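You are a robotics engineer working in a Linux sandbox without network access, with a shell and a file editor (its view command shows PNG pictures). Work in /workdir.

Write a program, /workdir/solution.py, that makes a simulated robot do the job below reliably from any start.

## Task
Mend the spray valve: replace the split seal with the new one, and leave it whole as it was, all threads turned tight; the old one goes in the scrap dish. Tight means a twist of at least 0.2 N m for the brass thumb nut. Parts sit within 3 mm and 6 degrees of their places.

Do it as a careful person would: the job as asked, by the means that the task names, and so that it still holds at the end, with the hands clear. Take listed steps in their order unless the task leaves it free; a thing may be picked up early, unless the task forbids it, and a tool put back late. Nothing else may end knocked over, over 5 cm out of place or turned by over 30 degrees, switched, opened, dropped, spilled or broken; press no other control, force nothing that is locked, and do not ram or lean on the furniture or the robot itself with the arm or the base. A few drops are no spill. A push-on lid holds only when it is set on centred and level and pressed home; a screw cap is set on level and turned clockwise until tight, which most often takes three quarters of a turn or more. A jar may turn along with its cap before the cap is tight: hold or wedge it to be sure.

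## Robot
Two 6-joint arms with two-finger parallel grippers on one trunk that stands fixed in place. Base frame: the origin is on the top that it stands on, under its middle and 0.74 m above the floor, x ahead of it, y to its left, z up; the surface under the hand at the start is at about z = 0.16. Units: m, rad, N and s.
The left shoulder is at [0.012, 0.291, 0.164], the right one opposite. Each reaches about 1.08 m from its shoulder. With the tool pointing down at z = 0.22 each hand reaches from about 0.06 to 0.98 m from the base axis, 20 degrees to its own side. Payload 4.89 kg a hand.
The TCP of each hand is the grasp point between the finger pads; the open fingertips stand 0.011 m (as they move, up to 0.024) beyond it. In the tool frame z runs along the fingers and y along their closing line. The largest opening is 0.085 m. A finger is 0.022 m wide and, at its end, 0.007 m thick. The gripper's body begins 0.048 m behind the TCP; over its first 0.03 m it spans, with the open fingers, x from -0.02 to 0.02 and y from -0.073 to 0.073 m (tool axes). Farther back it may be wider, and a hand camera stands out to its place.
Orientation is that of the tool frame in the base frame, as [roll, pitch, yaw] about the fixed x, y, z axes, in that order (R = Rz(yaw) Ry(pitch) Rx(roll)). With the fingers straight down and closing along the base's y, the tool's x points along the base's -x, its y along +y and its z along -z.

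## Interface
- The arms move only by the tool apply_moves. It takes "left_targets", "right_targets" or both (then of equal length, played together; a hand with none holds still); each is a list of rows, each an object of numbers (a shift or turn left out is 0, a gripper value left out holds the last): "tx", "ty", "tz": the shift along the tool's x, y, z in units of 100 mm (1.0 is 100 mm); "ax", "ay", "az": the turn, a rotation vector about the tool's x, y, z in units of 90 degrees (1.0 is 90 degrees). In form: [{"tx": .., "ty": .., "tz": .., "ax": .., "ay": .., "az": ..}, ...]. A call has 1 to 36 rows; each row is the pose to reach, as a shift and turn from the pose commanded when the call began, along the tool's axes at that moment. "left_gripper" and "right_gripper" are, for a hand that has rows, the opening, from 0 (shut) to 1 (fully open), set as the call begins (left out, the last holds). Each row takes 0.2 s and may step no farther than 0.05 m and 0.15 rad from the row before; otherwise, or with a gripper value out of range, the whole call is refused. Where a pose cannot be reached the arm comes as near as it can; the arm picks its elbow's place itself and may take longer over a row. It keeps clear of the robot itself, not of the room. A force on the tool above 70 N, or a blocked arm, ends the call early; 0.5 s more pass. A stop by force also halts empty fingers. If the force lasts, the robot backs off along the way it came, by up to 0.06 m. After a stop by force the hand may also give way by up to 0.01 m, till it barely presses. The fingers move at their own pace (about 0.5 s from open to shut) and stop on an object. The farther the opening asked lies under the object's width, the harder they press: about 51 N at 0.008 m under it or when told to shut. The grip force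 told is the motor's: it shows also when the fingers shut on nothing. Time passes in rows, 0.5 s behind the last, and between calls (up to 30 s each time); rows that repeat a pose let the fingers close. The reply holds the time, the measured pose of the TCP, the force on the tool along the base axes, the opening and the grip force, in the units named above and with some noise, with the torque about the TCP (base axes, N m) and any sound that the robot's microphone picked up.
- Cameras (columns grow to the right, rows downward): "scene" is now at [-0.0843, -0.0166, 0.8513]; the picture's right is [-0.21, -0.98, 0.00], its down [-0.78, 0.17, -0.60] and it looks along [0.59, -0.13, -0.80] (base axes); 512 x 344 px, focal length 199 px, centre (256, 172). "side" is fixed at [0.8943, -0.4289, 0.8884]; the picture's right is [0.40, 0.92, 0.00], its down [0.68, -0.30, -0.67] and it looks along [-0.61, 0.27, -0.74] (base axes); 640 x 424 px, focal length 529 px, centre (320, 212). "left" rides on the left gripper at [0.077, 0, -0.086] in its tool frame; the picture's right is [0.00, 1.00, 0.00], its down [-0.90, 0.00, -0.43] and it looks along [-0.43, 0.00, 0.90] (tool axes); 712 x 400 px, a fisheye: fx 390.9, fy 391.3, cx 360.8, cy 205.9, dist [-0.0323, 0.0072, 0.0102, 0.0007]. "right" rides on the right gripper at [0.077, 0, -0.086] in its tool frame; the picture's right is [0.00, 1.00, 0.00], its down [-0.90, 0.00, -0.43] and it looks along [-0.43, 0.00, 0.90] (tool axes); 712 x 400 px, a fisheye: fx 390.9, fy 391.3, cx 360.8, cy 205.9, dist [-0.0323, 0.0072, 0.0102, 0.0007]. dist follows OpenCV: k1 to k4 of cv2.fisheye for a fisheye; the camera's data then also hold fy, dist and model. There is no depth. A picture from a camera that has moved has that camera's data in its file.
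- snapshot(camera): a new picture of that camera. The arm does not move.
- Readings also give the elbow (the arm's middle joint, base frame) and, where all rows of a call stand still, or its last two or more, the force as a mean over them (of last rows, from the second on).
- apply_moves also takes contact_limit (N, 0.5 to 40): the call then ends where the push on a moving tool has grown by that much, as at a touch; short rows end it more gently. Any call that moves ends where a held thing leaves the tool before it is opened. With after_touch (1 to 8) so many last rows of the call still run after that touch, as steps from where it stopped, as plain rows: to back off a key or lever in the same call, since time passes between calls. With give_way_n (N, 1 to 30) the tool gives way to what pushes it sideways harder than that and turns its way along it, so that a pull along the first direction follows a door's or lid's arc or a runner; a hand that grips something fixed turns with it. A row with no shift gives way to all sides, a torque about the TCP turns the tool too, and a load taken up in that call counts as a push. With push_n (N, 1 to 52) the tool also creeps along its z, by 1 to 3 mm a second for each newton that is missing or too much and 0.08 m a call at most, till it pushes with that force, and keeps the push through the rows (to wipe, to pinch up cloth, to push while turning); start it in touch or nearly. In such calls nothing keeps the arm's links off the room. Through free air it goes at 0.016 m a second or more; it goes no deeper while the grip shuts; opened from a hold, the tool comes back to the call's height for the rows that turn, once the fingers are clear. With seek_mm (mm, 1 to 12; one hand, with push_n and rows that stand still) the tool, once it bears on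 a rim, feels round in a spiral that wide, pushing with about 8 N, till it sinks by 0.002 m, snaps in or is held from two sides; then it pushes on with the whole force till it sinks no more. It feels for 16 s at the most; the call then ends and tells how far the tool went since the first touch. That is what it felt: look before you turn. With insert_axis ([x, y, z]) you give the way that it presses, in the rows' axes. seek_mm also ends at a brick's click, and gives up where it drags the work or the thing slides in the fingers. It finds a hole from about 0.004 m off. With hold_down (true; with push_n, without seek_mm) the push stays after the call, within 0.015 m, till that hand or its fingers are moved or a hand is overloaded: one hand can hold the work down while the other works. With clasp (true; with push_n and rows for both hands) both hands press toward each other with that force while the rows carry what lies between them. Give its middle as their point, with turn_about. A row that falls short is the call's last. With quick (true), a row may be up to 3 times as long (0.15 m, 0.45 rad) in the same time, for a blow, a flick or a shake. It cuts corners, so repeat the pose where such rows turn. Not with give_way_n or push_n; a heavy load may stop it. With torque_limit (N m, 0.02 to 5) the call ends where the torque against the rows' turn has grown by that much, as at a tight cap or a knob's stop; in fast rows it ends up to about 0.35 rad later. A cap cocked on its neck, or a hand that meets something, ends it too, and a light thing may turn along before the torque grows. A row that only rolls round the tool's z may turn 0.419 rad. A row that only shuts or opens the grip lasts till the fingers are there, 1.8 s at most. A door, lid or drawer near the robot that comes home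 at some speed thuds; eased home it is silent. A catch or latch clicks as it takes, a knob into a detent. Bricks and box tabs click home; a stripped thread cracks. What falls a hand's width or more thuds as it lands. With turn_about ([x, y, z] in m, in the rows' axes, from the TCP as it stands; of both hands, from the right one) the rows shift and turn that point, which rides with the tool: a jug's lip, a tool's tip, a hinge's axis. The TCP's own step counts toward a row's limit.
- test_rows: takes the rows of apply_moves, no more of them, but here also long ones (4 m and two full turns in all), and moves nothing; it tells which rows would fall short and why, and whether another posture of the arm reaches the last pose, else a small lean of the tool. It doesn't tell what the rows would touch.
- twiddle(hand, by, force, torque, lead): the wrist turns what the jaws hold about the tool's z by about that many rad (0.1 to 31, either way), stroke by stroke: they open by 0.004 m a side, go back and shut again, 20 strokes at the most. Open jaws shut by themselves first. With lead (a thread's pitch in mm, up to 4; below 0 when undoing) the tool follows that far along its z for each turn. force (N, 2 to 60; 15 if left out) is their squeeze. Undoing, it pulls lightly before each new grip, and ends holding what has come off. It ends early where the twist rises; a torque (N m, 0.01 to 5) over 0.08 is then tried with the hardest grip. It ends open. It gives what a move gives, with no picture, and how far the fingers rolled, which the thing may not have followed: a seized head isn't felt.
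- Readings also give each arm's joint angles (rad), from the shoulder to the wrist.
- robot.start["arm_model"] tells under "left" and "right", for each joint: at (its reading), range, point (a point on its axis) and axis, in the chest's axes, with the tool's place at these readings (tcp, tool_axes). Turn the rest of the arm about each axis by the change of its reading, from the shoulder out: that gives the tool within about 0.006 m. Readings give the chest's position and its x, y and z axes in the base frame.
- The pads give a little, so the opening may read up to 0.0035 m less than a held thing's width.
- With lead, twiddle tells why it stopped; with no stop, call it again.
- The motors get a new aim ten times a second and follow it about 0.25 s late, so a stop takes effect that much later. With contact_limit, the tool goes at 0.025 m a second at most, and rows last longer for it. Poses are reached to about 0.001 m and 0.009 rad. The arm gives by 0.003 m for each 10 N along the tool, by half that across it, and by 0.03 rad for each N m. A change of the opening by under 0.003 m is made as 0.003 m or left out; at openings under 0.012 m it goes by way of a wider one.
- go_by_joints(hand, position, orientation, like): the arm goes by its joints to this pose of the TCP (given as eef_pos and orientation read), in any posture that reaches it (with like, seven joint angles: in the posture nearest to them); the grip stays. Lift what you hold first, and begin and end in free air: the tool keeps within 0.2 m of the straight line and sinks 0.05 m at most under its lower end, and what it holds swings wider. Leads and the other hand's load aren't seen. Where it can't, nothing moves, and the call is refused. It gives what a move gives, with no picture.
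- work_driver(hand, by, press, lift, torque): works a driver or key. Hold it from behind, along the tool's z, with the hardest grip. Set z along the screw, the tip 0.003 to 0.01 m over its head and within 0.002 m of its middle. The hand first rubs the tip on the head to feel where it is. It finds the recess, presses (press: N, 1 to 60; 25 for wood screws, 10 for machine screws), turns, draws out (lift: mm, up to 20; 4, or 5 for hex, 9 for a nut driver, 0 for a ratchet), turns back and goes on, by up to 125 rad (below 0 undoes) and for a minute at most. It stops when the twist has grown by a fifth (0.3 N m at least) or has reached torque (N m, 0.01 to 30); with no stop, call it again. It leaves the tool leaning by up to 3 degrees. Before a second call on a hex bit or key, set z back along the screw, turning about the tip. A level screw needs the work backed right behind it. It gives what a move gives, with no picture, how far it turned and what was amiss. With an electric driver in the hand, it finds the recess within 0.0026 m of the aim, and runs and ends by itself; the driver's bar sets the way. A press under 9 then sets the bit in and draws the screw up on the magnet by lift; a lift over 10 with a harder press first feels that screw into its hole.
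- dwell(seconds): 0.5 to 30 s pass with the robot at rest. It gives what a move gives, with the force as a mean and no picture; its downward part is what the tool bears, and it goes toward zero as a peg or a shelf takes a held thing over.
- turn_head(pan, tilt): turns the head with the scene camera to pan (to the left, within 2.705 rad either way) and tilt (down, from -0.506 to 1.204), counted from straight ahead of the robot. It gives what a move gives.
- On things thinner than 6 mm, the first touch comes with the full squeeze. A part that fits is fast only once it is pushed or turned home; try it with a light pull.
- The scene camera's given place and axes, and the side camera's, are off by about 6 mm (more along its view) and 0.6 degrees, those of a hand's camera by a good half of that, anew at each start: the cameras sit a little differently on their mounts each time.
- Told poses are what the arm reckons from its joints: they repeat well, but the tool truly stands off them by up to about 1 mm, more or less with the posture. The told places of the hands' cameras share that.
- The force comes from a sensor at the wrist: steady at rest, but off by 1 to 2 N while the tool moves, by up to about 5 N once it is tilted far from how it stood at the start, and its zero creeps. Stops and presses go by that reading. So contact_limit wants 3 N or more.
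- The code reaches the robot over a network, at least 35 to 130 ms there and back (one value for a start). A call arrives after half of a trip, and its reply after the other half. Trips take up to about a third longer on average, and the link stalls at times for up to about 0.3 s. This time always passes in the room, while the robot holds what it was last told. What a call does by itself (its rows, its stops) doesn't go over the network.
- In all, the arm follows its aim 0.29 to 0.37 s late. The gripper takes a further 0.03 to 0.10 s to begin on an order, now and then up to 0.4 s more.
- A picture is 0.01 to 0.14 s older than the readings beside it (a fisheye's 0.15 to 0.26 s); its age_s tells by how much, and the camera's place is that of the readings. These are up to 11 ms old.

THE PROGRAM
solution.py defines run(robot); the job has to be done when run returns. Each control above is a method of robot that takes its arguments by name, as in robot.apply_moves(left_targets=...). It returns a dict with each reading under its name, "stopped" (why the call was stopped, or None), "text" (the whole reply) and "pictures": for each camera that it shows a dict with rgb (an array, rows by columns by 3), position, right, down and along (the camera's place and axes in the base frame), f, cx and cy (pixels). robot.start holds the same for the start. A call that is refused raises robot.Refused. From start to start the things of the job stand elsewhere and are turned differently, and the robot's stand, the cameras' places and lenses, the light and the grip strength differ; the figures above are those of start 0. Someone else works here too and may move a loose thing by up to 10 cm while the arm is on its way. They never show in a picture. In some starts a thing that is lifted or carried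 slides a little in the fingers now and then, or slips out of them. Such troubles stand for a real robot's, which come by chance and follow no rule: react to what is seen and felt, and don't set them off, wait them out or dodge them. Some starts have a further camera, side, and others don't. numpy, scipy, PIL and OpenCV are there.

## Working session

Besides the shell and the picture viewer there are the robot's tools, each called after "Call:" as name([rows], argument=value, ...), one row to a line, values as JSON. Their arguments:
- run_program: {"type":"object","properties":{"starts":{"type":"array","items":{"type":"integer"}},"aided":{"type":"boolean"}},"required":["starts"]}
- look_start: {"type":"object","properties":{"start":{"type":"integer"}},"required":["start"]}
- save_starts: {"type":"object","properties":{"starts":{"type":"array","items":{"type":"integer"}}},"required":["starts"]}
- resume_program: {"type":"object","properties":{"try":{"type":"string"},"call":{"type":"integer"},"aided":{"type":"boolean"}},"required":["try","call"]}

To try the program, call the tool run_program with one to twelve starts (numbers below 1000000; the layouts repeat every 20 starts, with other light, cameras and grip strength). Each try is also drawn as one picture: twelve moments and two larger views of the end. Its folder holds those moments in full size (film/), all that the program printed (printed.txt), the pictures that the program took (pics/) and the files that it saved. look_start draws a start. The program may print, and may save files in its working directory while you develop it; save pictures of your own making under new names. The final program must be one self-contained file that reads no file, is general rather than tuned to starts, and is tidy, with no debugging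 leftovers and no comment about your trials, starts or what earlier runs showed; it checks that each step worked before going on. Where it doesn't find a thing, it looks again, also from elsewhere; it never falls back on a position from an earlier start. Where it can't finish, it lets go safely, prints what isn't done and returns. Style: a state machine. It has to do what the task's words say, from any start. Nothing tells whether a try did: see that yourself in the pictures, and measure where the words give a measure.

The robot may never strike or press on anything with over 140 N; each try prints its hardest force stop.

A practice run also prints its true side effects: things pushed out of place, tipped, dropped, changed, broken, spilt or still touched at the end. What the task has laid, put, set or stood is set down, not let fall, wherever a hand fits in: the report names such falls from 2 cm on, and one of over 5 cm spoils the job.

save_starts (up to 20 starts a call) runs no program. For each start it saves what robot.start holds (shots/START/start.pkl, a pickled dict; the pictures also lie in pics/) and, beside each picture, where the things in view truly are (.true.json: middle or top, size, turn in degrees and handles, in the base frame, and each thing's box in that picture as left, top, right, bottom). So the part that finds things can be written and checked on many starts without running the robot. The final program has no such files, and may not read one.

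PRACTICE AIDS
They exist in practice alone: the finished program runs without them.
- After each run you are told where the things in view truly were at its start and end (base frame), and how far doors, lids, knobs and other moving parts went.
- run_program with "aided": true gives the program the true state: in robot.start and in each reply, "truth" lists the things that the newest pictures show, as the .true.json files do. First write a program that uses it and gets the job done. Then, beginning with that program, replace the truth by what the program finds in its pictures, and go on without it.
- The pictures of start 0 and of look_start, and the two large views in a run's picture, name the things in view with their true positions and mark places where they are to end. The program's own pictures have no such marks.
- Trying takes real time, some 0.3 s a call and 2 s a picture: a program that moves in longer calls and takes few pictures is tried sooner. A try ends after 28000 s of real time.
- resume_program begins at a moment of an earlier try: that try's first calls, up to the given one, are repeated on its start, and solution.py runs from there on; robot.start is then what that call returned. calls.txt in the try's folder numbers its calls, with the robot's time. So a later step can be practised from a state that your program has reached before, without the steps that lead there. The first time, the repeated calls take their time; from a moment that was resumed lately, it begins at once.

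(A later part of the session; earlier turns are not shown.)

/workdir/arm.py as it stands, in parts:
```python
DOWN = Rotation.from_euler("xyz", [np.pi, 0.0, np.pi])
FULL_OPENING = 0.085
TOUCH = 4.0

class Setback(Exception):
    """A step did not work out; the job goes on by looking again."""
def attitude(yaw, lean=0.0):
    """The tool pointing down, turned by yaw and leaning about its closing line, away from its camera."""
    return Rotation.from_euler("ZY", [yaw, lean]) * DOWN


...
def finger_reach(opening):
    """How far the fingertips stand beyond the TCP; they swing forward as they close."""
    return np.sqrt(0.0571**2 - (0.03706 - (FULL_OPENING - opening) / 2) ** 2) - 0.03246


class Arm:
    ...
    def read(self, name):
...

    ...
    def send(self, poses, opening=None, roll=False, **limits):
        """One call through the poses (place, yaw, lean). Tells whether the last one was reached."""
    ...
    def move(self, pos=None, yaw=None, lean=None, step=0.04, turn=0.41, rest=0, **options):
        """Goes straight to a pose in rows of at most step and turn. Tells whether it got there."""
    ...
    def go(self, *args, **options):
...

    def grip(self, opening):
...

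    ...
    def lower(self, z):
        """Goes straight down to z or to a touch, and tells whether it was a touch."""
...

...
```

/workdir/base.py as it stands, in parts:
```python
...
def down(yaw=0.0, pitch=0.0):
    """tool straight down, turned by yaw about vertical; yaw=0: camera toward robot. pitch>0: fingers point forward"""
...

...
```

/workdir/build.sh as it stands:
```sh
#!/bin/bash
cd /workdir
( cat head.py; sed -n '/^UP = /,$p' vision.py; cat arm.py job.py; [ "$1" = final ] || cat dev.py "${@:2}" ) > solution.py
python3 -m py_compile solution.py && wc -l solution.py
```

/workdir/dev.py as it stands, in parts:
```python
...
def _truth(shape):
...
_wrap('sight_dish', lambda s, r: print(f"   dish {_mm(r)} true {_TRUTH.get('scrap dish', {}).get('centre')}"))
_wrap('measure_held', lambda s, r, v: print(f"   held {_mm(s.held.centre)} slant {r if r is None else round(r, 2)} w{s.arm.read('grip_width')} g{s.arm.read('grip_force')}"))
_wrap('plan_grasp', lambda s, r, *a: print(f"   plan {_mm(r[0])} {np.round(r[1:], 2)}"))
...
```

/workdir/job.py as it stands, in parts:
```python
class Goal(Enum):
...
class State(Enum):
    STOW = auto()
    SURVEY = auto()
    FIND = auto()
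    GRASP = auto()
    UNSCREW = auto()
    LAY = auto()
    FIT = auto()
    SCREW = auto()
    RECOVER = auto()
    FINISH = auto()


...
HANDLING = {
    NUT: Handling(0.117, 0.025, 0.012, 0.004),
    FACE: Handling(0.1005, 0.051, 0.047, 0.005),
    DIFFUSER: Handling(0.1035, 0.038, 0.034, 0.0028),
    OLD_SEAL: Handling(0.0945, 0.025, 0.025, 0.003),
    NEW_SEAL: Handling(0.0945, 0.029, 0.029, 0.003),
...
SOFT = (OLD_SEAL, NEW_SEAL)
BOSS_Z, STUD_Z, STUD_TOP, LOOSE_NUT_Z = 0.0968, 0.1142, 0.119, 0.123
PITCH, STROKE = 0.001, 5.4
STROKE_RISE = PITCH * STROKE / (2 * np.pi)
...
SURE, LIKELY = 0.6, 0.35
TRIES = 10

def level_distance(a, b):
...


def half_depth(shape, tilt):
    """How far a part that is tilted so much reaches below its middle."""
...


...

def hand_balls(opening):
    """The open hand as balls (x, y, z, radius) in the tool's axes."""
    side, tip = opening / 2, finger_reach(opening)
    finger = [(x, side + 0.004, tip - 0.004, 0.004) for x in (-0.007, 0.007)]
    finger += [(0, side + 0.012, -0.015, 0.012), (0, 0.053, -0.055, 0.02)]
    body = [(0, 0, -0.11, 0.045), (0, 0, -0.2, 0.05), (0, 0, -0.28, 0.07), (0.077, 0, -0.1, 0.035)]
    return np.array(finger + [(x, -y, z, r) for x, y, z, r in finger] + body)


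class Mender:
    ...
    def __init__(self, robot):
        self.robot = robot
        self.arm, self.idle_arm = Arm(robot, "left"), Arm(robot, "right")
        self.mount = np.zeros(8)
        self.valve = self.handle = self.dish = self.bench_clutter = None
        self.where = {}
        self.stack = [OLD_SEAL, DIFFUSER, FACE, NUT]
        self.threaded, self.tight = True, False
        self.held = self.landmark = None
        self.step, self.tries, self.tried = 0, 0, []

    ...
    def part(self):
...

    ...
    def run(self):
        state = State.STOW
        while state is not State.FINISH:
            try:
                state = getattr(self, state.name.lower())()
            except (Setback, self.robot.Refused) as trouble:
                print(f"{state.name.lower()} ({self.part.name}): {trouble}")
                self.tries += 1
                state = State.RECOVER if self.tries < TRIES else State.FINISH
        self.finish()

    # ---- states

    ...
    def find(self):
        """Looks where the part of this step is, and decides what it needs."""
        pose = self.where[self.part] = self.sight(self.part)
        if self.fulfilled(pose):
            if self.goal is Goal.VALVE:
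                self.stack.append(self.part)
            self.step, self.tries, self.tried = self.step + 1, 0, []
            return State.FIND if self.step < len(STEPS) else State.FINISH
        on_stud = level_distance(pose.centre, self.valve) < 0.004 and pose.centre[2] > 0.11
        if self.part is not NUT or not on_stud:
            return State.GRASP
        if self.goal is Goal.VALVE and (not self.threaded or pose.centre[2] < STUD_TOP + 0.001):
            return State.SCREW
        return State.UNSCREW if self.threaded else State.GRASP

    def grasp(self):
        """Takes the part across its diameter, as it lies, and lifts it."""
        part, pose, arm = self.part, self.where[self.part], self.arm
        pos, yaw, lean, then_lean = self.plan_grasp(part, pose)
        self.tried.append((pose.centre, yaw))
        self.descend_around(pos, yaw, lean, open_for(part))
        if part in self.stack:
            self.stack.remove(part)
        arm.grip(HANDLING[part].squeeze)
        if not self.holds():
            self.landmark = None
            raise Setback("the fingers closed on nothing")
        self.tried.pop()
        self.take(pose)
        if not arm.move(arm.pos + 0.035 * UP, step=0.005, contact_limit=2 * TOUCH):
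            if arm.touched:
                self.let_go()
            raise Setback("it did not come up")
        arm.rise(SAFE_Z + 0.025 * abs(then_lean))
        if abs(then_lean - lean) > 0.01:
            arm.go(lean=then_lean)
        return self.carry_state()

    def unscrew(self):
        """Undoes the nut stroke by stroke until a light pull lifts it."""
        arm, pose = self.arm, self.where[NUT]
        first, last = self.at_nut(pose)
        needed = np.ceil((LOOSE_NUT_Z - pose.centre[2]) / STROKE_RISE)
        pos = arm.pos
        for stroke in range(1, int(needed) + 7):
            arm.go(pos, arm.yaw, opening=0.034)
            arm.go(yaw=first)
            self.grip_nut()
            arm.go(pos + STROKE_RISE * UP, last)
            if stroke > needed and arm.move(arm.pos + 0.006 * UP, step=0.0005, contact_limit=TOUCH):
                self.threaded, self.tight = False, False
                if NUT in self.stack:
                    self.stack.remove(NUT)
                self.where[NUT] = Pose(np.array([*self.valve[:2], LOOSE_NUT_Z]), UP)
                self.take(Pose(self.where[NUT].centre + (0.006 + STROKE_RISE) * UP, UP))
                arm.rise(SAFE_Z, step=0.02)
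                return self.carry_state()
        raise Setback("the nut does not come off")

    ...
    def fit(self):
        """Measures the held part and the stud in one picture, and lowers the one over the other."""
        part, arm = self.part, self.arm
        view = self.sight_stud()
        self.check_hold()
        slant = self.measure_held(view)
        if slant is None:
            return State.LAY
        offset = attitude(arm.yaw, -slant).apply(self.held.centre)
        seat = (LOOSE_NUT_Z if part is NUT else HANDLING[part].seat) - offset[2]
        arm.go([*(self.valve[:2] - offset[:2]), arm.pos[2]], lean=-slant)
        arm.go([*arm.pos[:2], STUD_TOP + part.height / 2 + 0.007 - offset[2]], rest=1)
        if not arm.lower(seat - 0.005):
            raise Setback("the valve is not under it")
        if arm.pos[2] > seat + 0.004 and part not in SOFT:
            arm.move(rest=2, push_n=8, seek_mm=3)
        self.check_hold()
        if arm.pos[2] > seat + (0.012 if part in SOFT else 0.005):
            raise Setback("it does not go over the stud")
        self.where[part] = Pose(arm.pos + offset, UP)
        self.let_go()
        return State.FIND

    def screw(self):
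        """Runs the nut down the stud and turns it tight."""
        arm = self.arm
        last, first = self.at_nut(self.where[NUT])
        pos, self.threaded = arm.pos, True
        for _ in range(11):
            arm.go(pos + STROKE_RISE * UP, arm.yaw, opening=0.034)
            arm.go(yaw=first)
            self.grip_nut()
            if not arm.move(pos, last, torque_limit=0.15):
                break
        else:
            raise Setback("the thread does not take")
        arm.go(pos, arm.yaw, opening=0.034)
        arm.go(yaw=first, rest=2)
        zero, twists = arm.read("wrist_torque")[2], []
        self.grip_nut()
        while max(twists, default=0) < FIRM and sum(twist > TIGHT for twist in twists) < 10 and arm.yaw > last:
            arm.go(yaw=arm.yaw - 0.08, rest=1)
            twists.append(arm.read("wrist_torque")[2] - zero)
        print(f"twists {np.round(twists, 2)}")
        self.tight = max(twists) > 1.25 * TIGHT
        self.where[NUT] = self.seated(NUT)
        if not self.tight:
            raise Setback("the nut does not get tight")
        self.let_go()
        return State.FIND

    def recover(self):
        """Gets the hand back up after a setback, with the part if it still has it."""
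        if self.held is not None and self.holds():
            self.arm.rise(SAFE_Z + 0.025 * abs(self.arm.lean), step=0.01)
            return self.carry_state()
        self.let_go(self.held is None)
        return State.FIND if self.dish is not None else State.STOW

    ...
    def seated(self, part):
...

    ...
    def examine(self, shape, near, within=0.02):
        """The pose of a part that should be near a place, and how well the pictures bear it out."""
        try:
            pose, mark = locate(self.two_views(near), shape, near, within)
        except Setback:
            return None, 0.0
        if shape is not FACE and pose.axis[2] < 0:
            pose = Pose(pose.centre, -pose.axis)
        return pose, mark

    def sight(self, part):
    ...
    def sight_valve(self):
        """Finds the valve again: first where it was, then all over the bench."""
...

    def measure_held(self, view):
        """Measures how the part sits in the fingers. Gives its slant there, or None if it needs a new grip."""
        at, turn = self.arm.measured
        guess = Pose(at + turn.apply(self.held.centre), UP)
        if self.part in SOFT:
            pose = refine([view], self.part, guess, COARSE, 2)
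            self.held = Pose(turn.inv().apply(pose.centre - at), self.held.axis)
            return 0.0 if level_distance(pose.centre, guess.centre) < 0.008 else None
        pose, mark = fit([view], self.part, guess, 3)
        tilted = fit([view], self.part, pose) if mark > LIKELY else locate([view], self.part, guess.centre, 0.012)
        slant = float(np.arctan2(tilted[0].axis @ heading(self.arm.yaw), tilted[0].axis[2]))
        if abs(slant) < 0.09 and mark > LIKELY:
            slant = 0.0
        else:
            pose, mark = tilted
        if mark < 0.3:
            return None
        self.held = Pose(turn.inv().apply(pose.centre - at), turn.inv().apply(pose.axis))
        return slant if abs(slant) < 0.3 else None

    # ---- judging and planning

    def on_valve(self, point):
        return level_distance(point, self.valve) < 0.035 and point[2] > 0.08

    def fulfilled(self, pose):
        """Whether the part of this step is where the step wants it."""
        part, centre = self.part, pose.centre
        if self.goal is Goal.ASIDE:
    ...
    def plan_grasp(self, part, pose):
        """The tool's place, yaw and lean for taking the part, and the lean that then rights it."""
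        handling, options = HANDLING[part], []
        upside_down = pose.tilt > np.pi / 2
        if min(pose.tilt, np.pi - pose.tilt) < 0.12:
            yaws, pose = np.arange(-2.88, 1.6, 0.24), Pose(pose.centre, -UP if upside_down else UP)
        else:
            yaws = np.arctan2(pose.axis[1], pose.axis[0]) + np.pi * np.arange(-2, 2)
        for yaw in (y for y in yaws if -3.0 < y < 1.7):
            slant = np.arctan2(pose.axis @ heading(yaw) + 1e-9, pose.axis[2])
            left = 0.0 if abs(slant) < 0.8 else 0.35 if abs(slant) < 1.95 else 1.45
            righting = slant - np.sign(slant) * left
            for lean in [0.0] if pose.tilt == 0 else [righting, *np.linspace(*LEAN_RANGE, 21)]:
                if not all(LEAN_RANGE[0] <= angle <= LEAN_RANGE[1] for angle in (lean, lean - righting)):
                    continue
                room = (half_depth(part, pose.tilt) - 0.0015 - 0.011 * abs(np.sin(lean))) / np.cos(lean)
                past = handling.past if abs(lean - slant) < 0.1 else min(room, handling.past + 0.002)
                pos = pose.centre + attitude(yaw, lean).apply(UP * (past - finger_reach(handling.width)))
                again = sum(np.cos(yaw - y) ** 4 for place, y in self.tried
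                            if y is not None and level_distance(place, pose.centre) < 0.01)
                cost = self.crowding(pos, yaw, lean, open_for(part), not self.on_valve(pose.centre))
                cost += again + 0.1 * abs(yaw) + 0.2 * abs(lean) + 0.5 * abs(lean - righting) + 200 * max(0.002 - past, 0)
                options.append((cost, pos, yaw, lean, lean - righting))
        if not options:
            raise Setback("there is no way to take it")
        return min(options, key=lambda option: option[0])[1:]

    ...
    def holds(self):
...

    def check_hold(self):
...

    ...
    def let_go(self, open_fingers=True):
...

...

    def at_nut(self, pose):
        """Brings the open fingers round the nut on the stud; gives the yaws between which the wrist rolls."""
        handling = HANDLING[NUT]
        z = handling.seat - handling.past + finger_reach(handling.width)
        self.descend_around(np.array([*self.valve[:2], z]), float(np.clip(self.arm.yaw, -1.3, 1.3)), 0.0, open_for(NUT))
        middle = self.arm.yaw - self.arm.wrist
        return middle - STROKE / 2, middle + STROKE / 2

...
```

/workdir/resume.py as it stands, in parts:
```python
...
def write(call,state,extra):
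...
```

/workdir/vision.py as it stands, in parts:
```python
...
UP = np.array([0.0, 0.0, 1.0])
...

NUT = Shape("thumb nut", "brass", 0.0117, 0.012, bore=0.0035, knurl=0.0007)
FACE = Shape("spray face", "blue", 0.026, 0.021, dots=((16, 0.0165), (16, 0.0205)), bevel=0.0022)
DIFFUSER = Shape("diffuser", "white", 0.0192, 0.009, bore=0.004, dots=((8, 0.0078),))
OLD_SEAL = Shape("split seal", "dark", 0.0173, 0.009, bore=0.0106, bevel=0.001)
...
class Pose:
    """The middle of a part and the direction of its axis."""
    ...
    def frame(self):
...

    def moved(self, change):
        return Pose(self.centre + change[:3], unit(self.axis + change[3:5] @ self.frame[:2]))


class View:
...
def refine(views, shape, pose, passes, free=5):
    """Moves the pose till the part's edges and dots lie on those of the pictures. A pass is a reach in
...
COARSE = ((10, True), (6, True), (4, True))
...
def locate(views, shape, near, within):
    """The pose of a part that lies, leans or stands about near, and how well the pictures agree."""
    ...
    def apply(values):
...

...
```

```bash
cd /workdir && cp job.py job_v15.py && python3 - <<'EOF'
import re
s=open('vision.py').read()
s=s.replace('bore=0.0035, knurl','bore=0.0038, knurl')
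s=s.replace('''    def moved(self, change):''','''    def facing(self, way):
        """The same pose of a part that looks alike from both ends, with its axis toward way."""
        return Pose(self.centre, self.axis if self.axis @ way >= 0 else -self.axis)

    def moved(self, change):''')
open('vision.py','w').write(s)

s=open('job.py').read()
def rep(a,b):
    global s
    assert s.count(a)==1,(s.count(a),a)
    s=s.replace(a,b)
rep('TRIES = 10','TRIES = 20')
rep('''        self.threaded, self.tight = True, False
        self.held = self.landmark = None
''','''        self.threaded, self.tight, self.false_starts = True, False, 0
        self.held = self.landmark = None
''')
rep('''        while state is not State.FINISH:
''','''        while state is not State.FINISH and self.tries < TRIES:
''')
rep('''                state = State.RECOVER if self.tries < TRIES else State.FINISH
''','''                state = State.RECOVER
''')
rep('''        on_stud = level_distance(pose.centre, self.valve) < 0.004 and pose.centre[2] > 0.11
        if self.part is not NUT or not on_stud:
            return State.GRASP
        if self.goal is Goal.VALVE and (not self.threaded or pose.centre[2] < STUD_TOP + 0.001):
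            return State.SCREW
        return State.UNSCREW if self.threaded else State.GRASP
''','''        self.tries += 1
        if self.part is NUT and self.threaded:
            return State.SCREW if self.goal is Goal.VALVE else State.UNSCREW
        return State.GRASP
''')
rep('''        if part in self.stack:
            self.stack.remove(part)
        arm.grip(HANDLING''','''        self.stack.discard(part)
        arm.grip(HANDLING''')
rep('self.stack = [OLD_SEAL, DIFFUSER, FACE, NUT]','self.stack = {OLD_SEAL, DIFFUSER, FACE, NUT}')
rep('self.stack.append(self.part)','self.stack.add(self.part)')
rep('''            if arm.touched:
                self.let_go()
''','''            if arm.touched:
                self.threaded = part is NUT
                self.let_go()
''')
rep('''        arm, pose = self.arm, self.where[NUT]
        first, last = self.at_nut(pose)
        needed = np.ceil((LOOSE_NUT_Z - pose.centre[2]) / STROKE_RISE)
''','''        arm = self.arm
        first, last = self.at_nut()
        needed = np.ceil((LOOSE_NUT_Z - self.where[NUT].centre[2]) / STROKE_RISE)
''')
rep('''            if stroke > needed and arm.move(arm.pos + 0.006 * UP, step=0.0005, contact_limit=TOUCH):
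                self.threaded, self.tight = False, False
                if NUT in self.stack:
                    self.stack.remove(NUT)
''','''            if stroke > needed and not self.thread_holds():
                self.threaded = False
                self.stack.discard(NUT)
''')
a=s.index('        slant = self.measure_held(view)'); b=s.index('    def screw(self):')
s=s[:a]+'''        if not self.measure_held(view):
            return State.LAY
        offset = arm.frame.apply(self.held.centre)
        arm.go([*(self.valve[:2] - offset[:2]), arm.pos[2]])
        arm.go([*arm.pos[:2], STUD_TOP + part.height / 2 + 0.007 - offset[2]], rest=1)
        if part is NUT:
            return State.ENGAGE
        seat = HANDLING[part].seat - offset[2]
        if not arm.lower(seat - 0.005):
            raise Setback("the valve is not under it")
        if arm.pos[2] > seat + 0.004 and part not in SOFT:
            arm.move(rest=2, push_n=8, seek_mm=3)
        self.check_hold()
        if arm.pos[2] > seat + (0.012 if part in SOFT else 0.005):
            raise Setback("it does not go over the stud")
        self.where[part] = Pose(arm.pos + offset, UP)
        self.let_go()
        return State.FIND

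    def engage(self):
        """Sets the held nut on the stud and gives it half a turn. The thread takes from one side of the
        nut only, so a nut that fails twice running is taken to be upside down."""
        arm = self.arm
        if arm.lower(LOOSE_NUT_Z - 0.0035 - self.held.centre @ arm.frame.inv().apply(UP)):
            middle, turn = arm.pos + arm.frame.apply(self.held.centre), min(3.4, arm.wrist + STROKE / 2)
            angles = np.linspace(0, turn, 29)[1:]
            arm.send([(middle - 0.0003 * angle * UP - attitude(arm.yaw - angle).apply(self.held.centre), arm.yaw - angle, 0.0)
                      for angle in angles])
            self.threaded = self.thread_holds()
        if self.threaded:
            self.false_starts = 0
            self.let_go()
            return State.SCREW
        self.check_hold()
        self.false_starts += 1
        if self.false_starts % 2 == 0:
            self.held = Pose(self.held.centre, -self.held.axis)
        raise Setback("the thread does not take")

'''+s[b:]
rep('''    FIT = auto()
''','''    FIT = auto()
    ENGAGE = auto()
''')
rep('''        last, first = self.at_nut(self.where[NUT])
        pos, self.threaded = arm.pos, True
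''','''        last, first = self.at_nut()
        pos, self.where[NUT] = arm.pos, self.seated(NUT)
''')
rep('''        else:
            raise Setback("the thread does not take")
''','''        else:
            self.threaded = False
            raise Setback("the nut turns on and on")
''')
rep('''< 10 and arm.yaw > last:
            arm.go(yaw=arm.yaw - 0.08, rest=1)''','''< 20 and arm.yaw > last:
            arm.go(yaw=arm.yaw - 0.04, rest=1)''')
rep('''        self.where[NUT] = self.seated(NUT)
        if not self.tight:''','''        if not self.tight:''')
rep('''        self.let_go(self.held is None)
''','''        lost = self.held is not None
        if lost:
            self.where[self.part] = self.where[self.part].facing(UP)
        self.let_go(open_fingers=not lost)
''')
rep('''        if shape is not FACE and pose.axis[2] < 0:
            pose = Pose(pose.centre, -pose.axis)
        return pose, mark
''','''        return pose.facing(pose.axis if shape is FACE else self.where[NUT].axis if shape is NUT else UP), mark
''')
a=s.index('    def measure_held(self, view):'); b=s.index('    # ---- judging and planning')
s=s[:a]+'''    def measure_held(self, view):
        """Measures how the part sits in the fingers, and tells whether it can be fitted like that."""
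        at, turn = self.arm.measured
        guess = Pose(at + turn.apply(self.held.centre), UP)
        if self.part in SOFT:
            pose = refine([view], self.part, guess, COARSE, 2)
        else:
            pose, mark = locate([view], self.part, guess.centre, 0.006)
            if mark < 0.3:
                return False
        self.held = Pose(turn.inv().apply(pose.centre - at), turn.inv().apply(pose.facing(UP).axis))
        return pose.facing(UP).tilt < 0.1 and level_distance(pose.centre, guess.centre) < 0.008

'''+s[b:]
rep('''0.35 if abs(slant) < 1.95 else 1.45''','''0.35 if abs(slant) < 1.95 else 1.55''')
rep('''                room = (half_depth(part, pose.tilt) - 0.0015 - 0.011 * abs(np.sin(lean))) / np.cos(lean)
                past = handling.past if abs(lean - slant) < 0.1 else min(room, handling.past + 0.002)
                pos = pose.centre + attitude(yaw, lean).apply(UP * (past - finger_reach(handling.width)))
''','''                aside, past = (0.0, handling.past) if abs(lean - slant) < 0.1 else corner_grip(part, pose.tilt, lean)
                pos = pose.centre + attitude(yaw, lean).apply([aside, 0, past - finger_reach(handling.width)])
''')
rep('''def hand_balls(''','''def corner_grip(part, tilt, lean):
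    """For fingers that lean against the part's axis, how far aside of its middle and how far past it
    their tips can go so that their lower corner stays off the bench."""
    room, sine, cosine = half_depth(part, tilt) - 0.0012, max(abs(np.sin(lean)), 1e-6), np.cos(lean)
    past = min(HANDLING[part].past + 0.002, room / (sine + cosine))
    return np.sign(lean) * max(HALF_FINGER - (room - past * cosine) / sine, 0), past


def hand_balls(''')
rep('''    def at_nut(self, pose):
        """Brings the open fingers round the nut on the stud; gives the yaws between which the wrist rolls."""
        handling = HANDLING[NUT]
''','''    def at_nut(self):
        """Brings the open fingers round the nut on the stud; gives the yaws between which the wrist rolls."""
        if NUT not in self.stack:
            self.sight_valve()
        handling = HANDLING[NUT]
''')
rep('''        if not self.holds():
            raise Setback("the nut is not between the fingers")
''','''        if not self.holds():
            self.threaded = False
            self.stack.discard(NUT)
            raise Setback("the nut is not between the fingers")

    def thread_holds(self):
        """Pulls lightly at the held nut, and tells whether it stays on the stud."""
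        return not self.arm.move(self.arm.pos + 0.006 * UP, step=0.0005, contact_limit=TOUCH) and self.arm.touched
''')
open('job.py','w').write(s)
s=open('arm.py').read()
s=s.replace('FULL_OPENING = 0.085\n','FULL_OPENING, HALF_FINGER = 0.085, 0.011\n')
open('arm.py','w').write(s)
s=open('dev.py').read()
s=s.replace("slant {r if r is None else round(r, 2)}","ok {r} {_truth(s.part)}")
open('dev.py','w').write(s)
EOF
head -60 runs/015_start4/log.txt | cut -c1-200; grep -n "calib\|handle\|dish\|park" runs/015_start4/log.txt
```

```text
0.0  == stow thumb nut call 0
2.2  == survey thumb nut call 4
48.9    calib [214.0 -126.0 100.5] True [1.0 3.1 2.6 3.4 -0.3 0.1 -0.6 -0.5]
48.9    handle -110 true -109.0
48.9  == find thumb nut call 35
58.2    track True [214.3 -128.7 100.5]
58.2  == unscrew thumb nut call 41
60.3       44 [214.5 -128.3 137.2] F[0.0, 0.1, 0.5] T0.02 w0.0413 g0.1 q0.41  
63.7    close spray face [0.3 -0.2 -0.7] mark 0.51
63.7    close spray face [0.3 -0.2 -0.7] mark 0.51
138.6       79 [214.0 -128.5 143.3] F[0.4, -0.3, -0.1] T-0.02 w0.0248 g42.3 q2.698  
143.1  == lay thumb nut call 80
143.1    park [320.0 -180.0 6.0] 0.40
143.1       81 [269.0 -154.7 164.9] F[-0.3, -0.1, 0.2] T-0.01 w0.0 g33.6 q2.0 6 (left hand): the held thing left  {'heard': 'thud'}
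144.9 lay (thumb nut): stopped in row 6 (left hand): the held thing left the tool; the commanded pose is now the measured one
144.9  == recover thumb nut call 81
145.9  == find thumb nut call 82
152.1    examine [214.3 -128.7 123.0] -> [226.7 -128.4 87.0] t0 mark 0.03 true [341.0 -144.0 6.0] t180 pic 88
183.3    examine [342.0 -142.0 5.0] -> [341.1 -144.1 8.1] t0 mark 0.85 true [341.0 -144.0 6.0] t180 pic 112
183.3  == find spray face call 112
190.6    track True [213.2 -128.5 100.5]
190.6  == grasp spray face call 118
190.6    plan [213.2 -128.5 116.5] [ 0.  0. -0.]
193.7       121 [212.7 -128.4 116.5] F[0.2, 0.6, 0.5] T0.01 w0.0688 g0.1 q1.061  
197.9    close spray face [-0.0 -0.0 0.2] mark 0.65
197.9    close spray face [-0.0 -0.0 0.2] mark 0.65
199.2       125 [212.7 -128.3 151.5] F[0.3, 0.0, -0.2] T-0.01 w0.0508 g20.0 q1.061  
202.5  == lay spray face call 126
202.5    park [360.0 -70.0 10.5] -0.00
204.1       128 [359.4 -69.9 30.2] F[0.1, 0.4, 0.0] T0.01 w0.0504 g18.6 q0.787 29 (left hand): the force on the to 
214.3  == find spray face call 130
220.5    examine [359.9 -69.9 14.1] -> [359.5 -70.1 9.6] t0 mark 0.89 true [359.0 -70.0 10.0] t0 pic 136
220.5  == find diffuser call 136
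227.2    track True [213.8 -128.6 103.5]
227.2  == grasp diffuser call 142
227.2    plan [213.8 -128.6 123.7] [ 0.  0. -0.]
230.1       145 [213.9 -128.7 124.6] F[0.2, 0.4, 0.3] T0.01 w0.0559 g0.1 q1.059  
234.0    close diffuser [-0.1 -0.2 0.5] mark 0.78
234.0    close diffuser [-0.1 -0.2 0.5] mark 0.78
235.3       149 [214.0 -128.5 159.7] F[0.2, 0.2, -0.2] T0.0 w0.0372 g20.6 q1.059  
238.7  == lay diffuser call 150
238.7    park [190.0 60.0 4.5] -0.00
240.5       152 [190.2 59.4 25.4] F[0.5, 0.1, 1.3] T0.01 w0.0372 g20.1 q0.866 30 (left hand): the force on the to 
250.3  == find diffuser call 154
261.8    examine [190.1 59.5 4.2] -> [190.4 59.0 2.5] t0 mark 0.92 true [190.0 59.0 5.0] t0 pic 164
261.8  == find split seal call 164
269.5    track True [214.2 -128.6 96.8]
269.5  == grasp split seal call 170
269.5    plan [214.2 -128.6 115.7] [ 0.  0. -0.]
272.4       173 [213.5 -128.5 114.7] F[0.5, 0.0, 0.5] T0.03 w0.0516 g0.0 q1.061  
276.5    close boss [-1.9 -0.1 2.3] mark 0.83
276.5    close boss [-9.8 -1.0 12.9] mark 0.23
278.6       177 [213.7 -128.8 149.7] F[0.1, 0.1, -0.3] T-0.02 w0.0244 g5.8 q1.061  
281.7  == lay split seal call 178
284.4    dish [346.8 133.4 0.0] true [0.346, 0.133, 0.013]
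285.5       182 [346.5 133.6 53.9] F[0.0, 0.4, 0.2] T0.02 w0.024 g6.5 q0.45  
293.4       183 [346.7 133.3 30.2] F[0.1, 0.5, 0.2] T-0.01 w0.0244 g5.8 q0.45 7 (left hand): the force on the too 
298.4  == find split seal call 185
304.5    examine [347.2 133.1 9.9] -> [346.6 133.7 8.9] t0 mark 0.80 true [346.0 134.0 9.0] t0 pic 191
304.5  == find new seal call 191
3:48.9    calib [214.0 -126.0 100.5] True [1.0 3.1 2.6 3.4 -0.3 0.1 -0.6 -0.5]
4:48.9    handle -110 true -109.0
13:143.1    park [320.0 -180.0 6.0] 0.40
29:202.5    park [360.0 -70.0 10.5] -0.00
42:238.7    park [190.0 60.0 4.5] -0.00
55:284.4    dish [346.8 133.4 0.0] true [0.346, 0.133, 0.013]
```

```bash
cd /workdir && python3 - <<'EOF'
s=open('job.py').read()
a='''        """Sets the held nut on the stud and gives it half a turn. The thread takes from one side of the
        nut only, so a nut that fails twice running is taken to be upside down."""
'''
assert a in s
s=s.replace(a,'''        """Starts the held nut on the stud with half a turn. If it won't take twice running, it is turned over."""
''')
s=s.replace("self.held.centre @ arm.frame.inv().apply(UP))","arm.frame.apply(self.held.centre)[2])")
open('job.py','w').write(s)
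EOF
./build.sh dev && python3 -m pyflakes solution.py 2>/dev/null | head
```

```text
1257 solution.py
```

Call:
run_program(starts=[4,13,14], aided=true)

```text
start 4: the program ran to its end; ended at 703 s after 446 calls; force stops 0; side effects: spv worn was dropped, not set down; picture: runs/017_start4/film.png
truly, at the start (base frame, m): clamped spray valve middle [0.232, -0.077, 0.059], turned -109.0 degrees; new seal middle [0.283, -0.312, 0.013], turned 100.0 degrees; spray face middle [0.214, -0.129, 0.1], turned -109.0 degrees; brass thumb nut middle [0.214, -0.129, 0.117], turned -109.0 degrees; spv scrap top [0.346, 0.133, 0.004], turned -109.0 degrees; spray valve leaflet middle [0.552, -0.105, 0.133], turned -93.0 degrees; spares board middle [0.34, -0.3, 0.004], turned -90.0 degrees; scrap dish middle [0.346, 0.133, 0.013], turned -109.0 degrees; green t-shirt middle [0.392, -0.828, 0.044], its own corners (two of the hem, then the upper outer ends) [[0.297, -0.837, 0.005], [0.402, -0.808, 0.002], [0.311, -0.957, 0.012], [0.322, -0.768, 0.001]], the middle of its top edge [0.503, -0.86, 0.005], 12% lying open
truly, at the end (base frame, m): 
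grasp (split seal): it did not come up | lay (split seal): stopped in row 10 (left hand): the held thing left the to | grasp (split seal): the fingers closed on nothing | grasp (thumb nut): it has been moved | twists [0.12 0.13 0.21 0.19 0.13 0.12 0.03 0.   0.19 0.23 0.28 0.24 0.33 0. | The valve is mended and the split seal is in the dish.

start 13: the program ran to its end; ended at 584 s after 338 calls; force stops 0; side effects: none; picture: runs/017_start13/film.png
truly, at the start (base frame, m): clamped spray valve middle [0.205, -0.016, 0.059], turned -54.0 degrees; new seal middle [0.304, -0.2, 0.013], turned -174.0 degrees; spray face middle [0.237, -0.061, 0.1], turned -54.0 degrees; brass thumb nut middle [0.237, -0.061, 0.117], turned -54.0 degrees; spv scrap top [0.334, 0.226, 0.004], turned -99.0 degrees; spray valve leaflet middle [0.556, -0.164, 0.133], turned -94.0 degrees; scrap dish middle [0.334, 0.226, 0.013], turned -99.0 degrees; spares board middle [0.325, -0.25, 0.004], turned -79.0 degrees
truly, at the end (base frame, m): clamped spray valve middle [0.204, -0.017, 0.059], turned -54.0 degrees; new seal middle [0.236, -0.062, 0.094], turned -177.0 degrees; spray face middle [0.236, -0.062, 0.101], turned -44.0 degrees; brass thumb nut middle [0.236, -0.062, 0.117], turned -156.0 degrees; split seal middle [0.333, 0.227, 0.009], turned -54.0 degrees; spv scrap top [0.334, 0.226, 0.004], turned -99.0 degrees; scrap dish middle [0.334, 0.226, 0.013], turned -99.0 degrees
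twists [0.13 0.18 0.21 0.31 0.29 0.41] | The valve is mended and the split seal is in the dish.

start 14: the program ran to its end; ended at 533 s after 340 calls; force stops 0; side effects: none; picture: runs/017_start14/film.png
truly, at the start (base frame, m): clamped spray valve middle [0.261, -0.046, 0.059], turned -68.0 degrees; new seal middle [0.289, -0.286, 0.013], turned 138.0 degrees; spray face middle [0.281, -0.097, 0.1], turned -68.0 degrees; brass thumb nut middle [0.281, -0.097, 0.117], turned -68.0 degrees; spv scrap top [0.37, 0.144, 0.004], turned -88.0 degrees; spray valve leaflet middle [0.566, -0.024, 0.133], turned -84.0 degrees; spares board middle [0.321, -0.258, 0.004], turned -87.0 degrees; scrap dish middle [0.37, 0.144, 0.013], turned -88.0 degrees; green t-shirt middle [0.392, -0.777, 0.044], its own corners (two of the hem, then the upper outer ends) [[0.297, -0.787, 0.005], [0.402, -0.758, 0.002], [0.312, -0.907, 0.012], [0.322, -0.717, 0.001]], the middle of its top edge [0.503, -0.81, 0.005], 12% lying open
truly, at the end (base frame, m): clamped spray valve middle [0.259, -0.046, 0.059], turned -69.0 degrees; new seal middle [0.279, -0.097, 0.094], turned 140.0 degrees; spray face middle [0.279, -0.098, 0.101], turned -69.0 degrees; brass thumb nut middle [0.279, -0.098, 0.117], turned -163.0 degrees; split seal middle [0.37, 0.145, 0.009], turned -71.0 degrees; spv scrap top [0.37, 0.144, 0.004], turned -88.0 degrees; scrap dish middle [0.37, 0.144, 0.013], turned -88.0 degrees; spray valve leaflet middle [0.566, -0.024, 0.133], turned -84.0 degrees
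twists [0.11 0.05 0.03 0.01 0.14 0.34] | The valve is mended and the split seal is in the dish.
```

```bash
cd /workdir; cat runs/017_start4/log.txt | cut -c1-220 | sed -n '48,200p'; cat runs/017_start4/printed.txt | tail -5
```

```text
257.1    close boss [-1.8 0.0 2.5] mark 0.83
257.1    close boss [-1.8 0.0 2.5] mark 0.83
259.1       155 [213.4 -127.9 151.5] F[0.6, 0.1, -0.2] T-0.03 w0.0252 g0.0 q1.059 7 (left hand): the held thing left  
261.4 grasp (split seal): it did not come up
261.4  == recover split seal call 155
262.3  == find split seal call 156
268.7    examine [213.9 -128.8 94.5] -> [214.0 -129.6 94.1] t0 mark 0.26 true [214.0 -129.0 95.0] t0 pic 162
275.7    track True [213.9 -128.9 96.8]
275.7  == grasp split seal call 167
275.7    plan [213.9 -128.9 115.7] [ 0.  0. -0.]
278.6       170 [214.1 -129.2 115.6] F[0.3, 0.0, 0.8] T0.01 w0.052 g0.0 q1.061  
282.8    close boss [-1.9 -0.0 2.7] mark 0.83
282.8    close boss [-1.9 -0.0 2.7] mark 0.83
284.8       174 [214.1 -128.9 150.3] F[0.3, 0.3, 0.0] T-0.02 w0.0232 g7.4 q1.061  
288.6  == lay split seal call 175
288.6       176 [341.2 118.1 230.6] F[0.5, -0.2, 0.3] T-0.01 w0.0248 g0.1 q0.49 10 (left hand): the held thing left {'heard': 'thud'}
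291.1 lay (split seal): stopped in row 10 (left hand): the held thing left the tool; the commanded pose is now the measured one
291.1  == recover split seal call 176
292.1  == find split seal call 177
299.0    examine [213.9 -128.9 94.5] -> [213.4 -128.3 100.6] t0 mark 0.09 true [214.0 -129.0 95.0] t0 pic 183
306.1    track True [213.8 -128.9 96.8]
306.1  == grasp split seal call 188
306.1    plan [213.8 -128.9 115.7] [ 0.  0. -0.]
309.0       191 [214.0 -129.1 116.0] F[0.3, 0.3, 0.5] T0.0 w0.052 g0.0 q1.061  
313.1    close boss [-1.7 0.2 2.5] mark 0.78
313.1    close boss [-1.7 0.2 2.5] mark 0.78
314.4 grasp (split seal): the fingers closed on nothing
314.4  == recover split seal call 194
316.8  == find split seal call 196
322.3    examine [213.8 -128.9 94.5] -> [212.5 -128.8 101.7] t0 mark 0.09 true [214.0 -129.0 95.0] t0 pic 202
352.6    examine [364.0 134.0 5.0] -> [363.6 130.4 9.9] t0 mark 0.81 true [214.0 -129.0 95.0] t0 pic 224
352.6  == find new seal call 224
360.7    examine [284.0 -312.0 12.5] -> [283.9 -312.7 12.1] t0 mark 0.83 true [283.0 -312.0 13.0] t0 pic 230
360.7  == grasp new seal call 230
360.7    plan [283.9 -312.7 33.0] [ 0.  0. -0.]
364.2       233 [284.2 -313.2 33.0] F[0.0, 0.1, 0.8] T0.0 w0.052 g0.0 q1.098  
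371.7    close new seal [-0.4 0.6 0.4] mark 0.80
371.7    close new seal [-0.4 0.6 0.4] mark 0.80
373.1       237 [284.0 -312.8 68.1] F[0.2, 0.4, -0.1] T-0.02 w0.0295 g1.4 q1.098  
376.8  == fit new seal call 238
379.0    track True [213.9 -128.8 96.8]
379.0    stud [213.9 -128.8 96.8] pic 240
379.0    held [-0.4 -0.9 21.6] ok True true [283.0 -312.0 13.0] t0 w0.0295 g1.6
381.3       243 [213.8 -128.0 120.1] F[-0.1, 0.3, 0.1] T-0.01 w0.0343 g28.6 q1.059 9 (left hand): the force on the too 
385.9  == find new seal call 245
392.1    examine [214.2 -128.9 98.5] -> [213.0 -128.8 94.5] t0 mark 0.49 true [283.0 -312.0 13.0] t0 pic 251
392.1  == find diffuser call 251
406.4    examine [180.3 48.8 4.8] -> [180.3 48.5 4.4] t0 mark 0.96 true [180.0 49.0 5.0] t0 pic 261
406.4  == grasp diffuser call 261
406.4    plan [180.3 48.5 24.6] [ 0.  0. -0.]
412.0       264 [180.0 48.2 24.9] F[0.2, -0.1, 0.7] T0.01 w0.0552 g0.0 q0.911  
419.9    close diffuser [-0.6 0.1 0.5] mark 0.81
419.9    close diffuser [-0.6 0.1 0.5] mark 0.81
421.5       268 [179.8 48.5 59.6] F[0.2, 0.5, 0.0] T-0.02 w0.0372 g17.7 q0.911  
425.2  == fit diffuser call 269
427.4    track True [213.9 -128.8 96.8]
427.4    stud [213.9 -128.8 96.8] pic 271
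427.4    held [0.1 -0.2 19.8] ok True true [180.0 49.0 5.0] t0 w0.0372 g18.5
430.1       274 [213.7 -128.9 123.9] F[0.2, 0.2, 1.6] T-0.01 w0.0372 g17.6 q1.063 7 (left hand): the force on the too 
435.2  == find diffuser call 276
441.3    examine [213.6 -129.1 104.1] -> [214.1 -129.1 103.2] t0 mark 0.84 true [180.0 49.0 5.0] t0 pic 282
441.3  == find spray face call 282
448.2    examine [359.9 -109.5 10.1] -> [359.9 -109.4 9.9] t0 mark 0.88 true [359.0 -109.0 10.0] t0 pic 288
448.2  == grasp spray face call 288
448.2    plan [359.9 -109.4 25.9] [ 0.  0. -0.]
451.6       291 [359.7 -109.4 25.1] F[0.2, 0.1, 0.9] T-0.01 w0.0696 g0.0 q0.829  
459.4    close spray face [-0.3 0.0 0.3] mark 0.65
459.4    close spray face [-0.3 0.0 0.3] mark 0.65
461.0       295 [359.4 -109.4 60.0] F[0.5, 0.0, 0.0] T-0.02 w0.0508 g19.1 q0.829  
464.7  == fit spray face call 296
466.5    track True [213.9 -128.9 103.5]
466.5    stud [213.8 -128.6 114.2] pic 298
466.5    held [0.2 -0.0 15.1] ok True true [359.0 -109.0 10.0] t0 w0.0508 g19.4
470.4       301 [214.4 -128.2 115.7] F[0.5, -0.5, 1.3] T0.01 w0.0508 g18.6 q1.054 9 (left hand): the force on the too 
475.2  == find spray face call 303
481.4    examine [214.2 -128.2 100.6] -> [214.4 -128.3 100.5] t0 mark 0.79 true [359.0 -109.0 10.0] t0 pic 309
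481.4  == find thumb nut call 309
490.5    examine [321.2 -179.8 7.4] -> [321.1 -179.5 6.8] t0 mark 0.82 true [321.0 -179.0 6.0] t0 pic 317
490.5  == grasp thumb nut call 317
490.5    plan [321.1 -179.5 27.0] [ 0.24  0.   -0.  ]
495.1       320 [320.5 -179.8 26.7] F[0.5, -0.1, 0.7] T0.0 w0.0408 g0.0 q1.194  
502.9    close thumb nut [0.1 -1.3 0.0] mark 0.00
502.9    close thumb nut [0.0 -0.0 0.0] mark 0.00
502.9 grasp (thumb nut): it has been moved
502.9  == recover thumb nut call 322
505.9  == find thumb nut call 324
513.8    examine [321.1 -179.5 6.8] -> [301.1 -199.5 6.0] t0 mark 0.00 true [399.0 -146.0 6.0] t0 pic 332
546.0    examine [400.0 -146.0 5.0] -> [398.7 -146.1 8.4] t0 mark 0.90 true [399.0 -146.0 6.0] t0 pic 356
546.0  == grasp thumb nut call 356
546.0    plan [398.7 -146.1 28.6] [ 0.  0. -0.]
550.8       359 [398.6 -146.2 29.1] F[0.5, 0.3, 0.7] T0.02 w0.0408 g0.1 q0.827  
558.5    close thumb nut [-0.5 0.2 -1.5] mark 0.57
558.5    close thumb nut [-0.5 0.2 -1.5] mark 0.56
559.9       363 [398.2 -145.8 64.3] F[0.3, 0.3, -0.6] T-0.02 w0.0256 g41.7 q0.827  
563.6  == fit thumb nut call 364
565.6    track True [214.4 -128.2 100.5]
565.6    stud [213.4 -128.3 114.2] pic 366
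565.6    held [0.0 0.1 23.2] ok True true [399.0 -146.0 6.0] t0 w0.0256 g41.5
569.4  == engage thumb nut call 368
569.4       369 [213.0 -128.7 145.9] F[0.6, -0.4, 1.4] T0.01 w0.0256 g41.8 q1.061 3 (left hand): the force on the too 
577.2       371 [214.2 -128.7 145.3] F[3.3, -0.4, -0.4] T0.02 w0.0256 g41.6 q-2.342 7 (left hand): the force on the too 
581.8  == screw thumb nut call 373
591.2    track True [213.6 -128.4 100.5]
593.4       382 [212.0 -128.5 137.5] F[0.6, 0.1, 0.5] T0.01 w0.0404 g0.1 q1.714  
596.7    close spray face [0.3 0.2 -0.2] mark 0.50
596.7    close spray face [0.3 0.2 -0.2] mark 0.50
600.6       388 [213.2 -128.6 137.6] F[3.4, -1.2, 0.3] T0.0 w0.0252 g42.3 q-2.695  
610.1       392 [212.6 -128.6 137.8] F[1.6, 1.1, 0.5] T0.01 w0.026 g41.2 q-2.695  
619.5       396 [212.2 -128.3 137.6] F[0.9, 0.8, -0.1] T0.01 w0.0248 g41.9 q-2.695  
629.6       400 [212.5 -128.4 137.4] F[0.8, 1.3, 0.4] T0.01 w0.026 g42.1 q-2.697  
639.1       404 [212.2 -128.1 137.5] F[0.6, 1.0, 0.5] T0.02 w0.0252 g41.4 q-2.698  
648.5       408 [212.5 -128.3 137.8] F[0.6, 0.5, 0.1] T0.02 w0.0256 g41.7 q-2.697  
658.4       412 [212.3 -128.7 138.6] F[0.0, -2.1, 1.1] T-0.1 w0.0248 g42.0 q1.827 5 (left hand): the torque grew by t 
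680.9 twists [0.12 0.13 0.21 0.19 0.13 0.12 0.03 0.   0.19 0.23 0.28 0.24 0.33 0.38]
683.2  == find thumb nut call 431
688.8    examine [213.6 -128.4 117.0] -> [212.5 -128.8 117.3] t0 mark 0.43 true [213.0 -129.0 117.0] t0 pic 437
688.8  == find split seal call 437
698.3    examine [363.6 130.4 9.9] -> [363.6 130.6 9.7] t0 mark 0.81 true [214.0 -129.0 95.0] t0 pic 443
698.3  == finish split seal call 443
702.6 The valve is mended and the split seal is in the dish.
grasp (split seal): it did not come up | lay (split seal): stopped in row 10 (left hand): the held thing left the to | grasp (split seal): the fingers closed on nothing | grasp (thumb nut): it has been moved | twists [0.12 0.13 0.21 0.19 0.13 0.12 0.03 0.   0.19 0.23 0.28 0.24 0.33 0. | The valve is mended and the split seal is in the dish.
```

View /workdir/runs/017_start4/film.png

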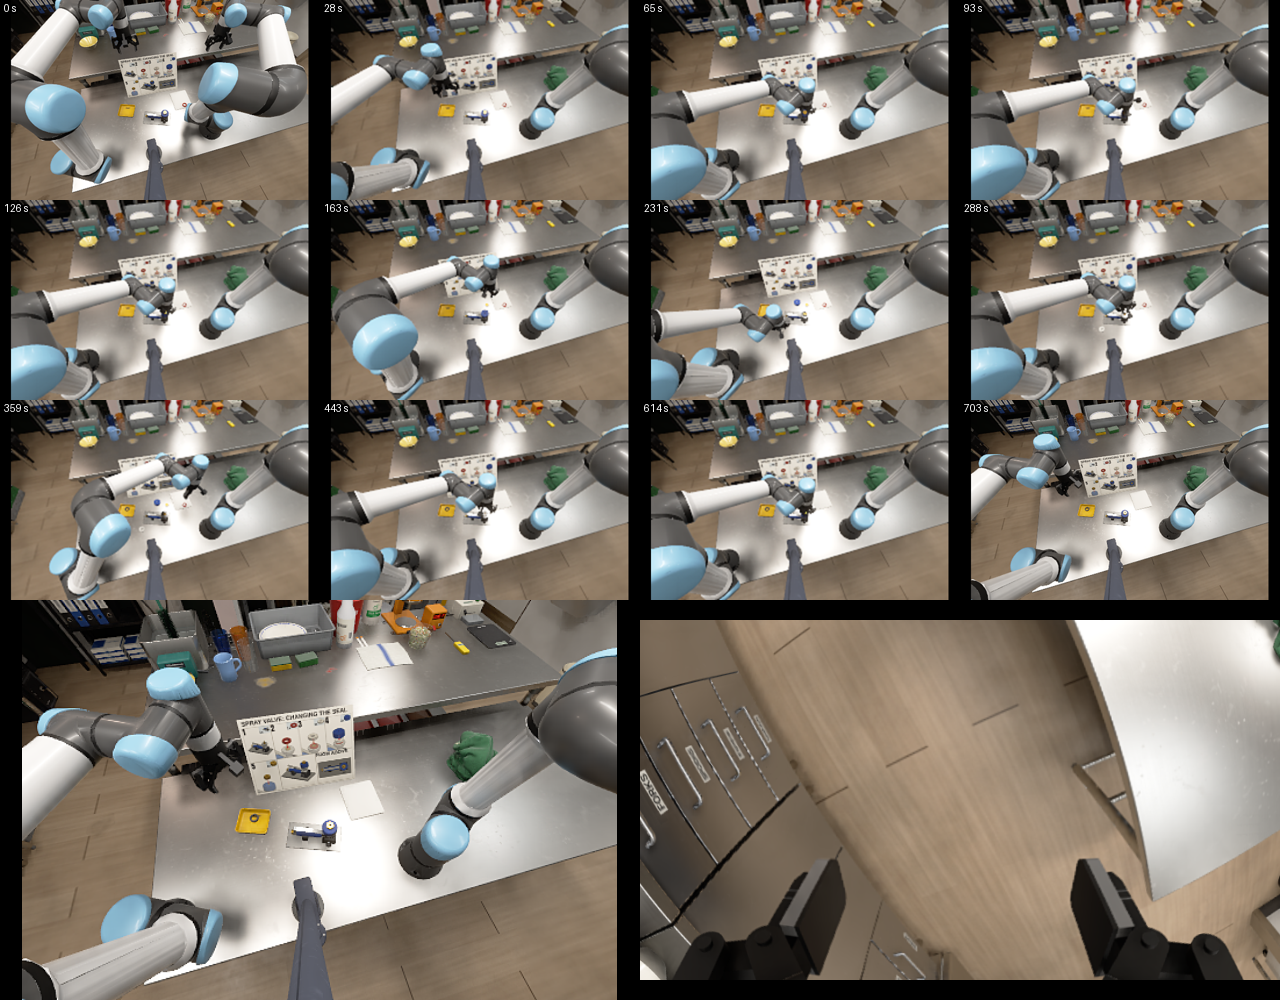

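```bash
cd /workdir && ls runs; for r in runs/015_* runs/017_* runs/014_* runs/013_*; do echo $r $(grep -A9 "== grasp split" $r/log.txt | grep -o "w0.0[0-9]* g[0-9.]*" | sed -n 2,4p | tr '\n' ' ') '|' $(grep -A9 "== grasp new" $r/log.txt | grep -o "w0.0[0-9]* g[0-9.]*" | sed -n 2,4p| tr '\n' ' '); done; grep -l "held thing left" runs/*/log.txt | xargs grep -H "held thing left  " | cut -c1-170
```

```text
002_start0
003_start0
004_start0
005_start0
006_start0
007_start0
008_start0
009_start0
010_start0
011_start0
012_start1
012_start4
013_start15
013_start29
013_start36
013_start8
014_start0
014_start15
014_start8
015_start1
015_start10
015_start11
015_start12
015_start2
015_start29
015_start3
015_start4
015_start5
015_start6
015_start7
015_start9
016_start4
017_start13
017_start14
017_start4
runs/015_start1 w0.0264 g5.2 w0.0264 g4.5 w0.0264 g4.9 | w0.0296 g1.8 w0.0296 g2.0
runs/015_start10 w0.0264 g4.7 w0.0264 g4.2 w0.0264 g4.3 | w0.0295 g2.1 w0.052 g0.0 w0.0295 g1.9
runs/015_start11 w0.0265 g4.8 w0.0265 g5.0 w0.0265 g5.0 | w0.0295 g2.0
runs/015_start12 w0.026 g4.9 w0.026 g4.8 w0.026 g5.2 | w0.0297 g2.9 w0.0297 g2.8
runs/015_start2 w0.0245 g5.4 w0.0245 g6.1 w0.0245 g5.7 | w0.0301 g2.0 w0.0301 g3.1
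runs/015_start29 w0.0262 g5.2 w0.0262 g5.3 w0.0258 g4.3 | w0.0293 g1.8
runs/015_start3 w0.0262 g5.0 w0.0262 g4.6 w0.0262 g4.7 | w0.0301 g2.3
runs/015_start4 w0.0244 g5.8 w0.024 g6.5 w0.0244 g5.8 | w0.0293 g1.8 w0.0293 g1.9
runs/015_start5 w0.0269 g4.4 w0.0269 g4.2 w0.0265 g4.9 | w0.0279 g4.3 w0.0279 g3.8 w0.052 g0.0
runs/015_start6 w0.0241 g6.0 w0.0241 g5.9 w0.0241 g5.8 | w0.0296 g2.5 w0.0296 g2.9
runs/015_start7 w0.026 g4.4 w0.026 g4.3 w0.026 g4.5 | w0.0297 g2.5
runs/015_start9 w0.0264 g4.7 w0.0264 g4.9 w0.0264 g4.8 | w0.052 g0.2 w0.0296 g2.6 w0.0296 g3.1
runs/017_start13 w0.0264 g4.8 w0.0264 g4.7 w0.0264 g4.4 | w0.0276 g3.5 w0.0276 g3.8
runs/017_start14 w0.0244 g6.0 w0.0244 g6.6 w0.0244 g5.9 | w0.0296 g2.5 w0.0296 g2.6
runs/017_start4 w0.0252 g0.0 w0.052 g0.0 w0.0232 g7.4 | w0.0295 g1.4 w0.0295 g1.6
runs/014_start0 w0.024 g6.0 w0.024 g5.9 w0.024 g6.0 | w0.0293 g1.9 w0.0293 g2.9 w0.0336 g21.3
runs/014_start15 w0.0261 g4.6 w0.0261 g4.2 w0.0261 g4.5 | w0.0297 g2.1 w0.0297 g2.8 w0.0516 g0.1
runs/014_start8 w0.024 g6.0 w0.0244 g6.1 w0.024 g5.5 | w0.0297 g1.7 w0.0297 g2.2 w0.0348 g31.1
runs/013_start15 |
runs/013_start29 |
runs/013_start36 |
runs/013_start8 |
runs/015_start4/log.txt:143.1       81 [269.0 -154.7 164.9] F[-0.3, -0.1, 0.2] T-0.01 w0.0 g33.6 q2.0 6 (left hand): the held thing left  {'heard': 'thud'}
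runs/015_start4/log.txt:323.3       203 [282.3 -311.5 33.7] F[0.4, 0.2, 0.2] T-0.01 w0.0293 g1.8 q1.096 1 (left hand): the held thing left  
runs/015_start6/log.txt:406.0       263 [258.7 -60.2 58.3] F[0.5, -0.8, -0.6] T-0.01 w0.0125 g0.0 q0.916 8 (left hand): the held thing left  
runs/017_start4/log.txt:259.1       155 [213.4 -127.9 151.5] F[0.6, 0.1, -0.2] T-0.03 w0.0252 g0.0 q1.059 7 (left hand): the held thing left  grep: runs/013_start15/log.txt: No such file or directory
grep: runs/013_start15/log.txt: No such file or directory
grep: runs/013_start29/log.txt: No such file or directory
grep: runs/013_start29/log.txt: No such file or directory
grep: runs/013_start36/log.txt: No such file or directory
grep: runs/013_start36/log.txt: No such file or directory
grep: runs/013_start8/log.txt: No such file or directory
grep: runs/013_start8/log.txt: No such file or directory
```

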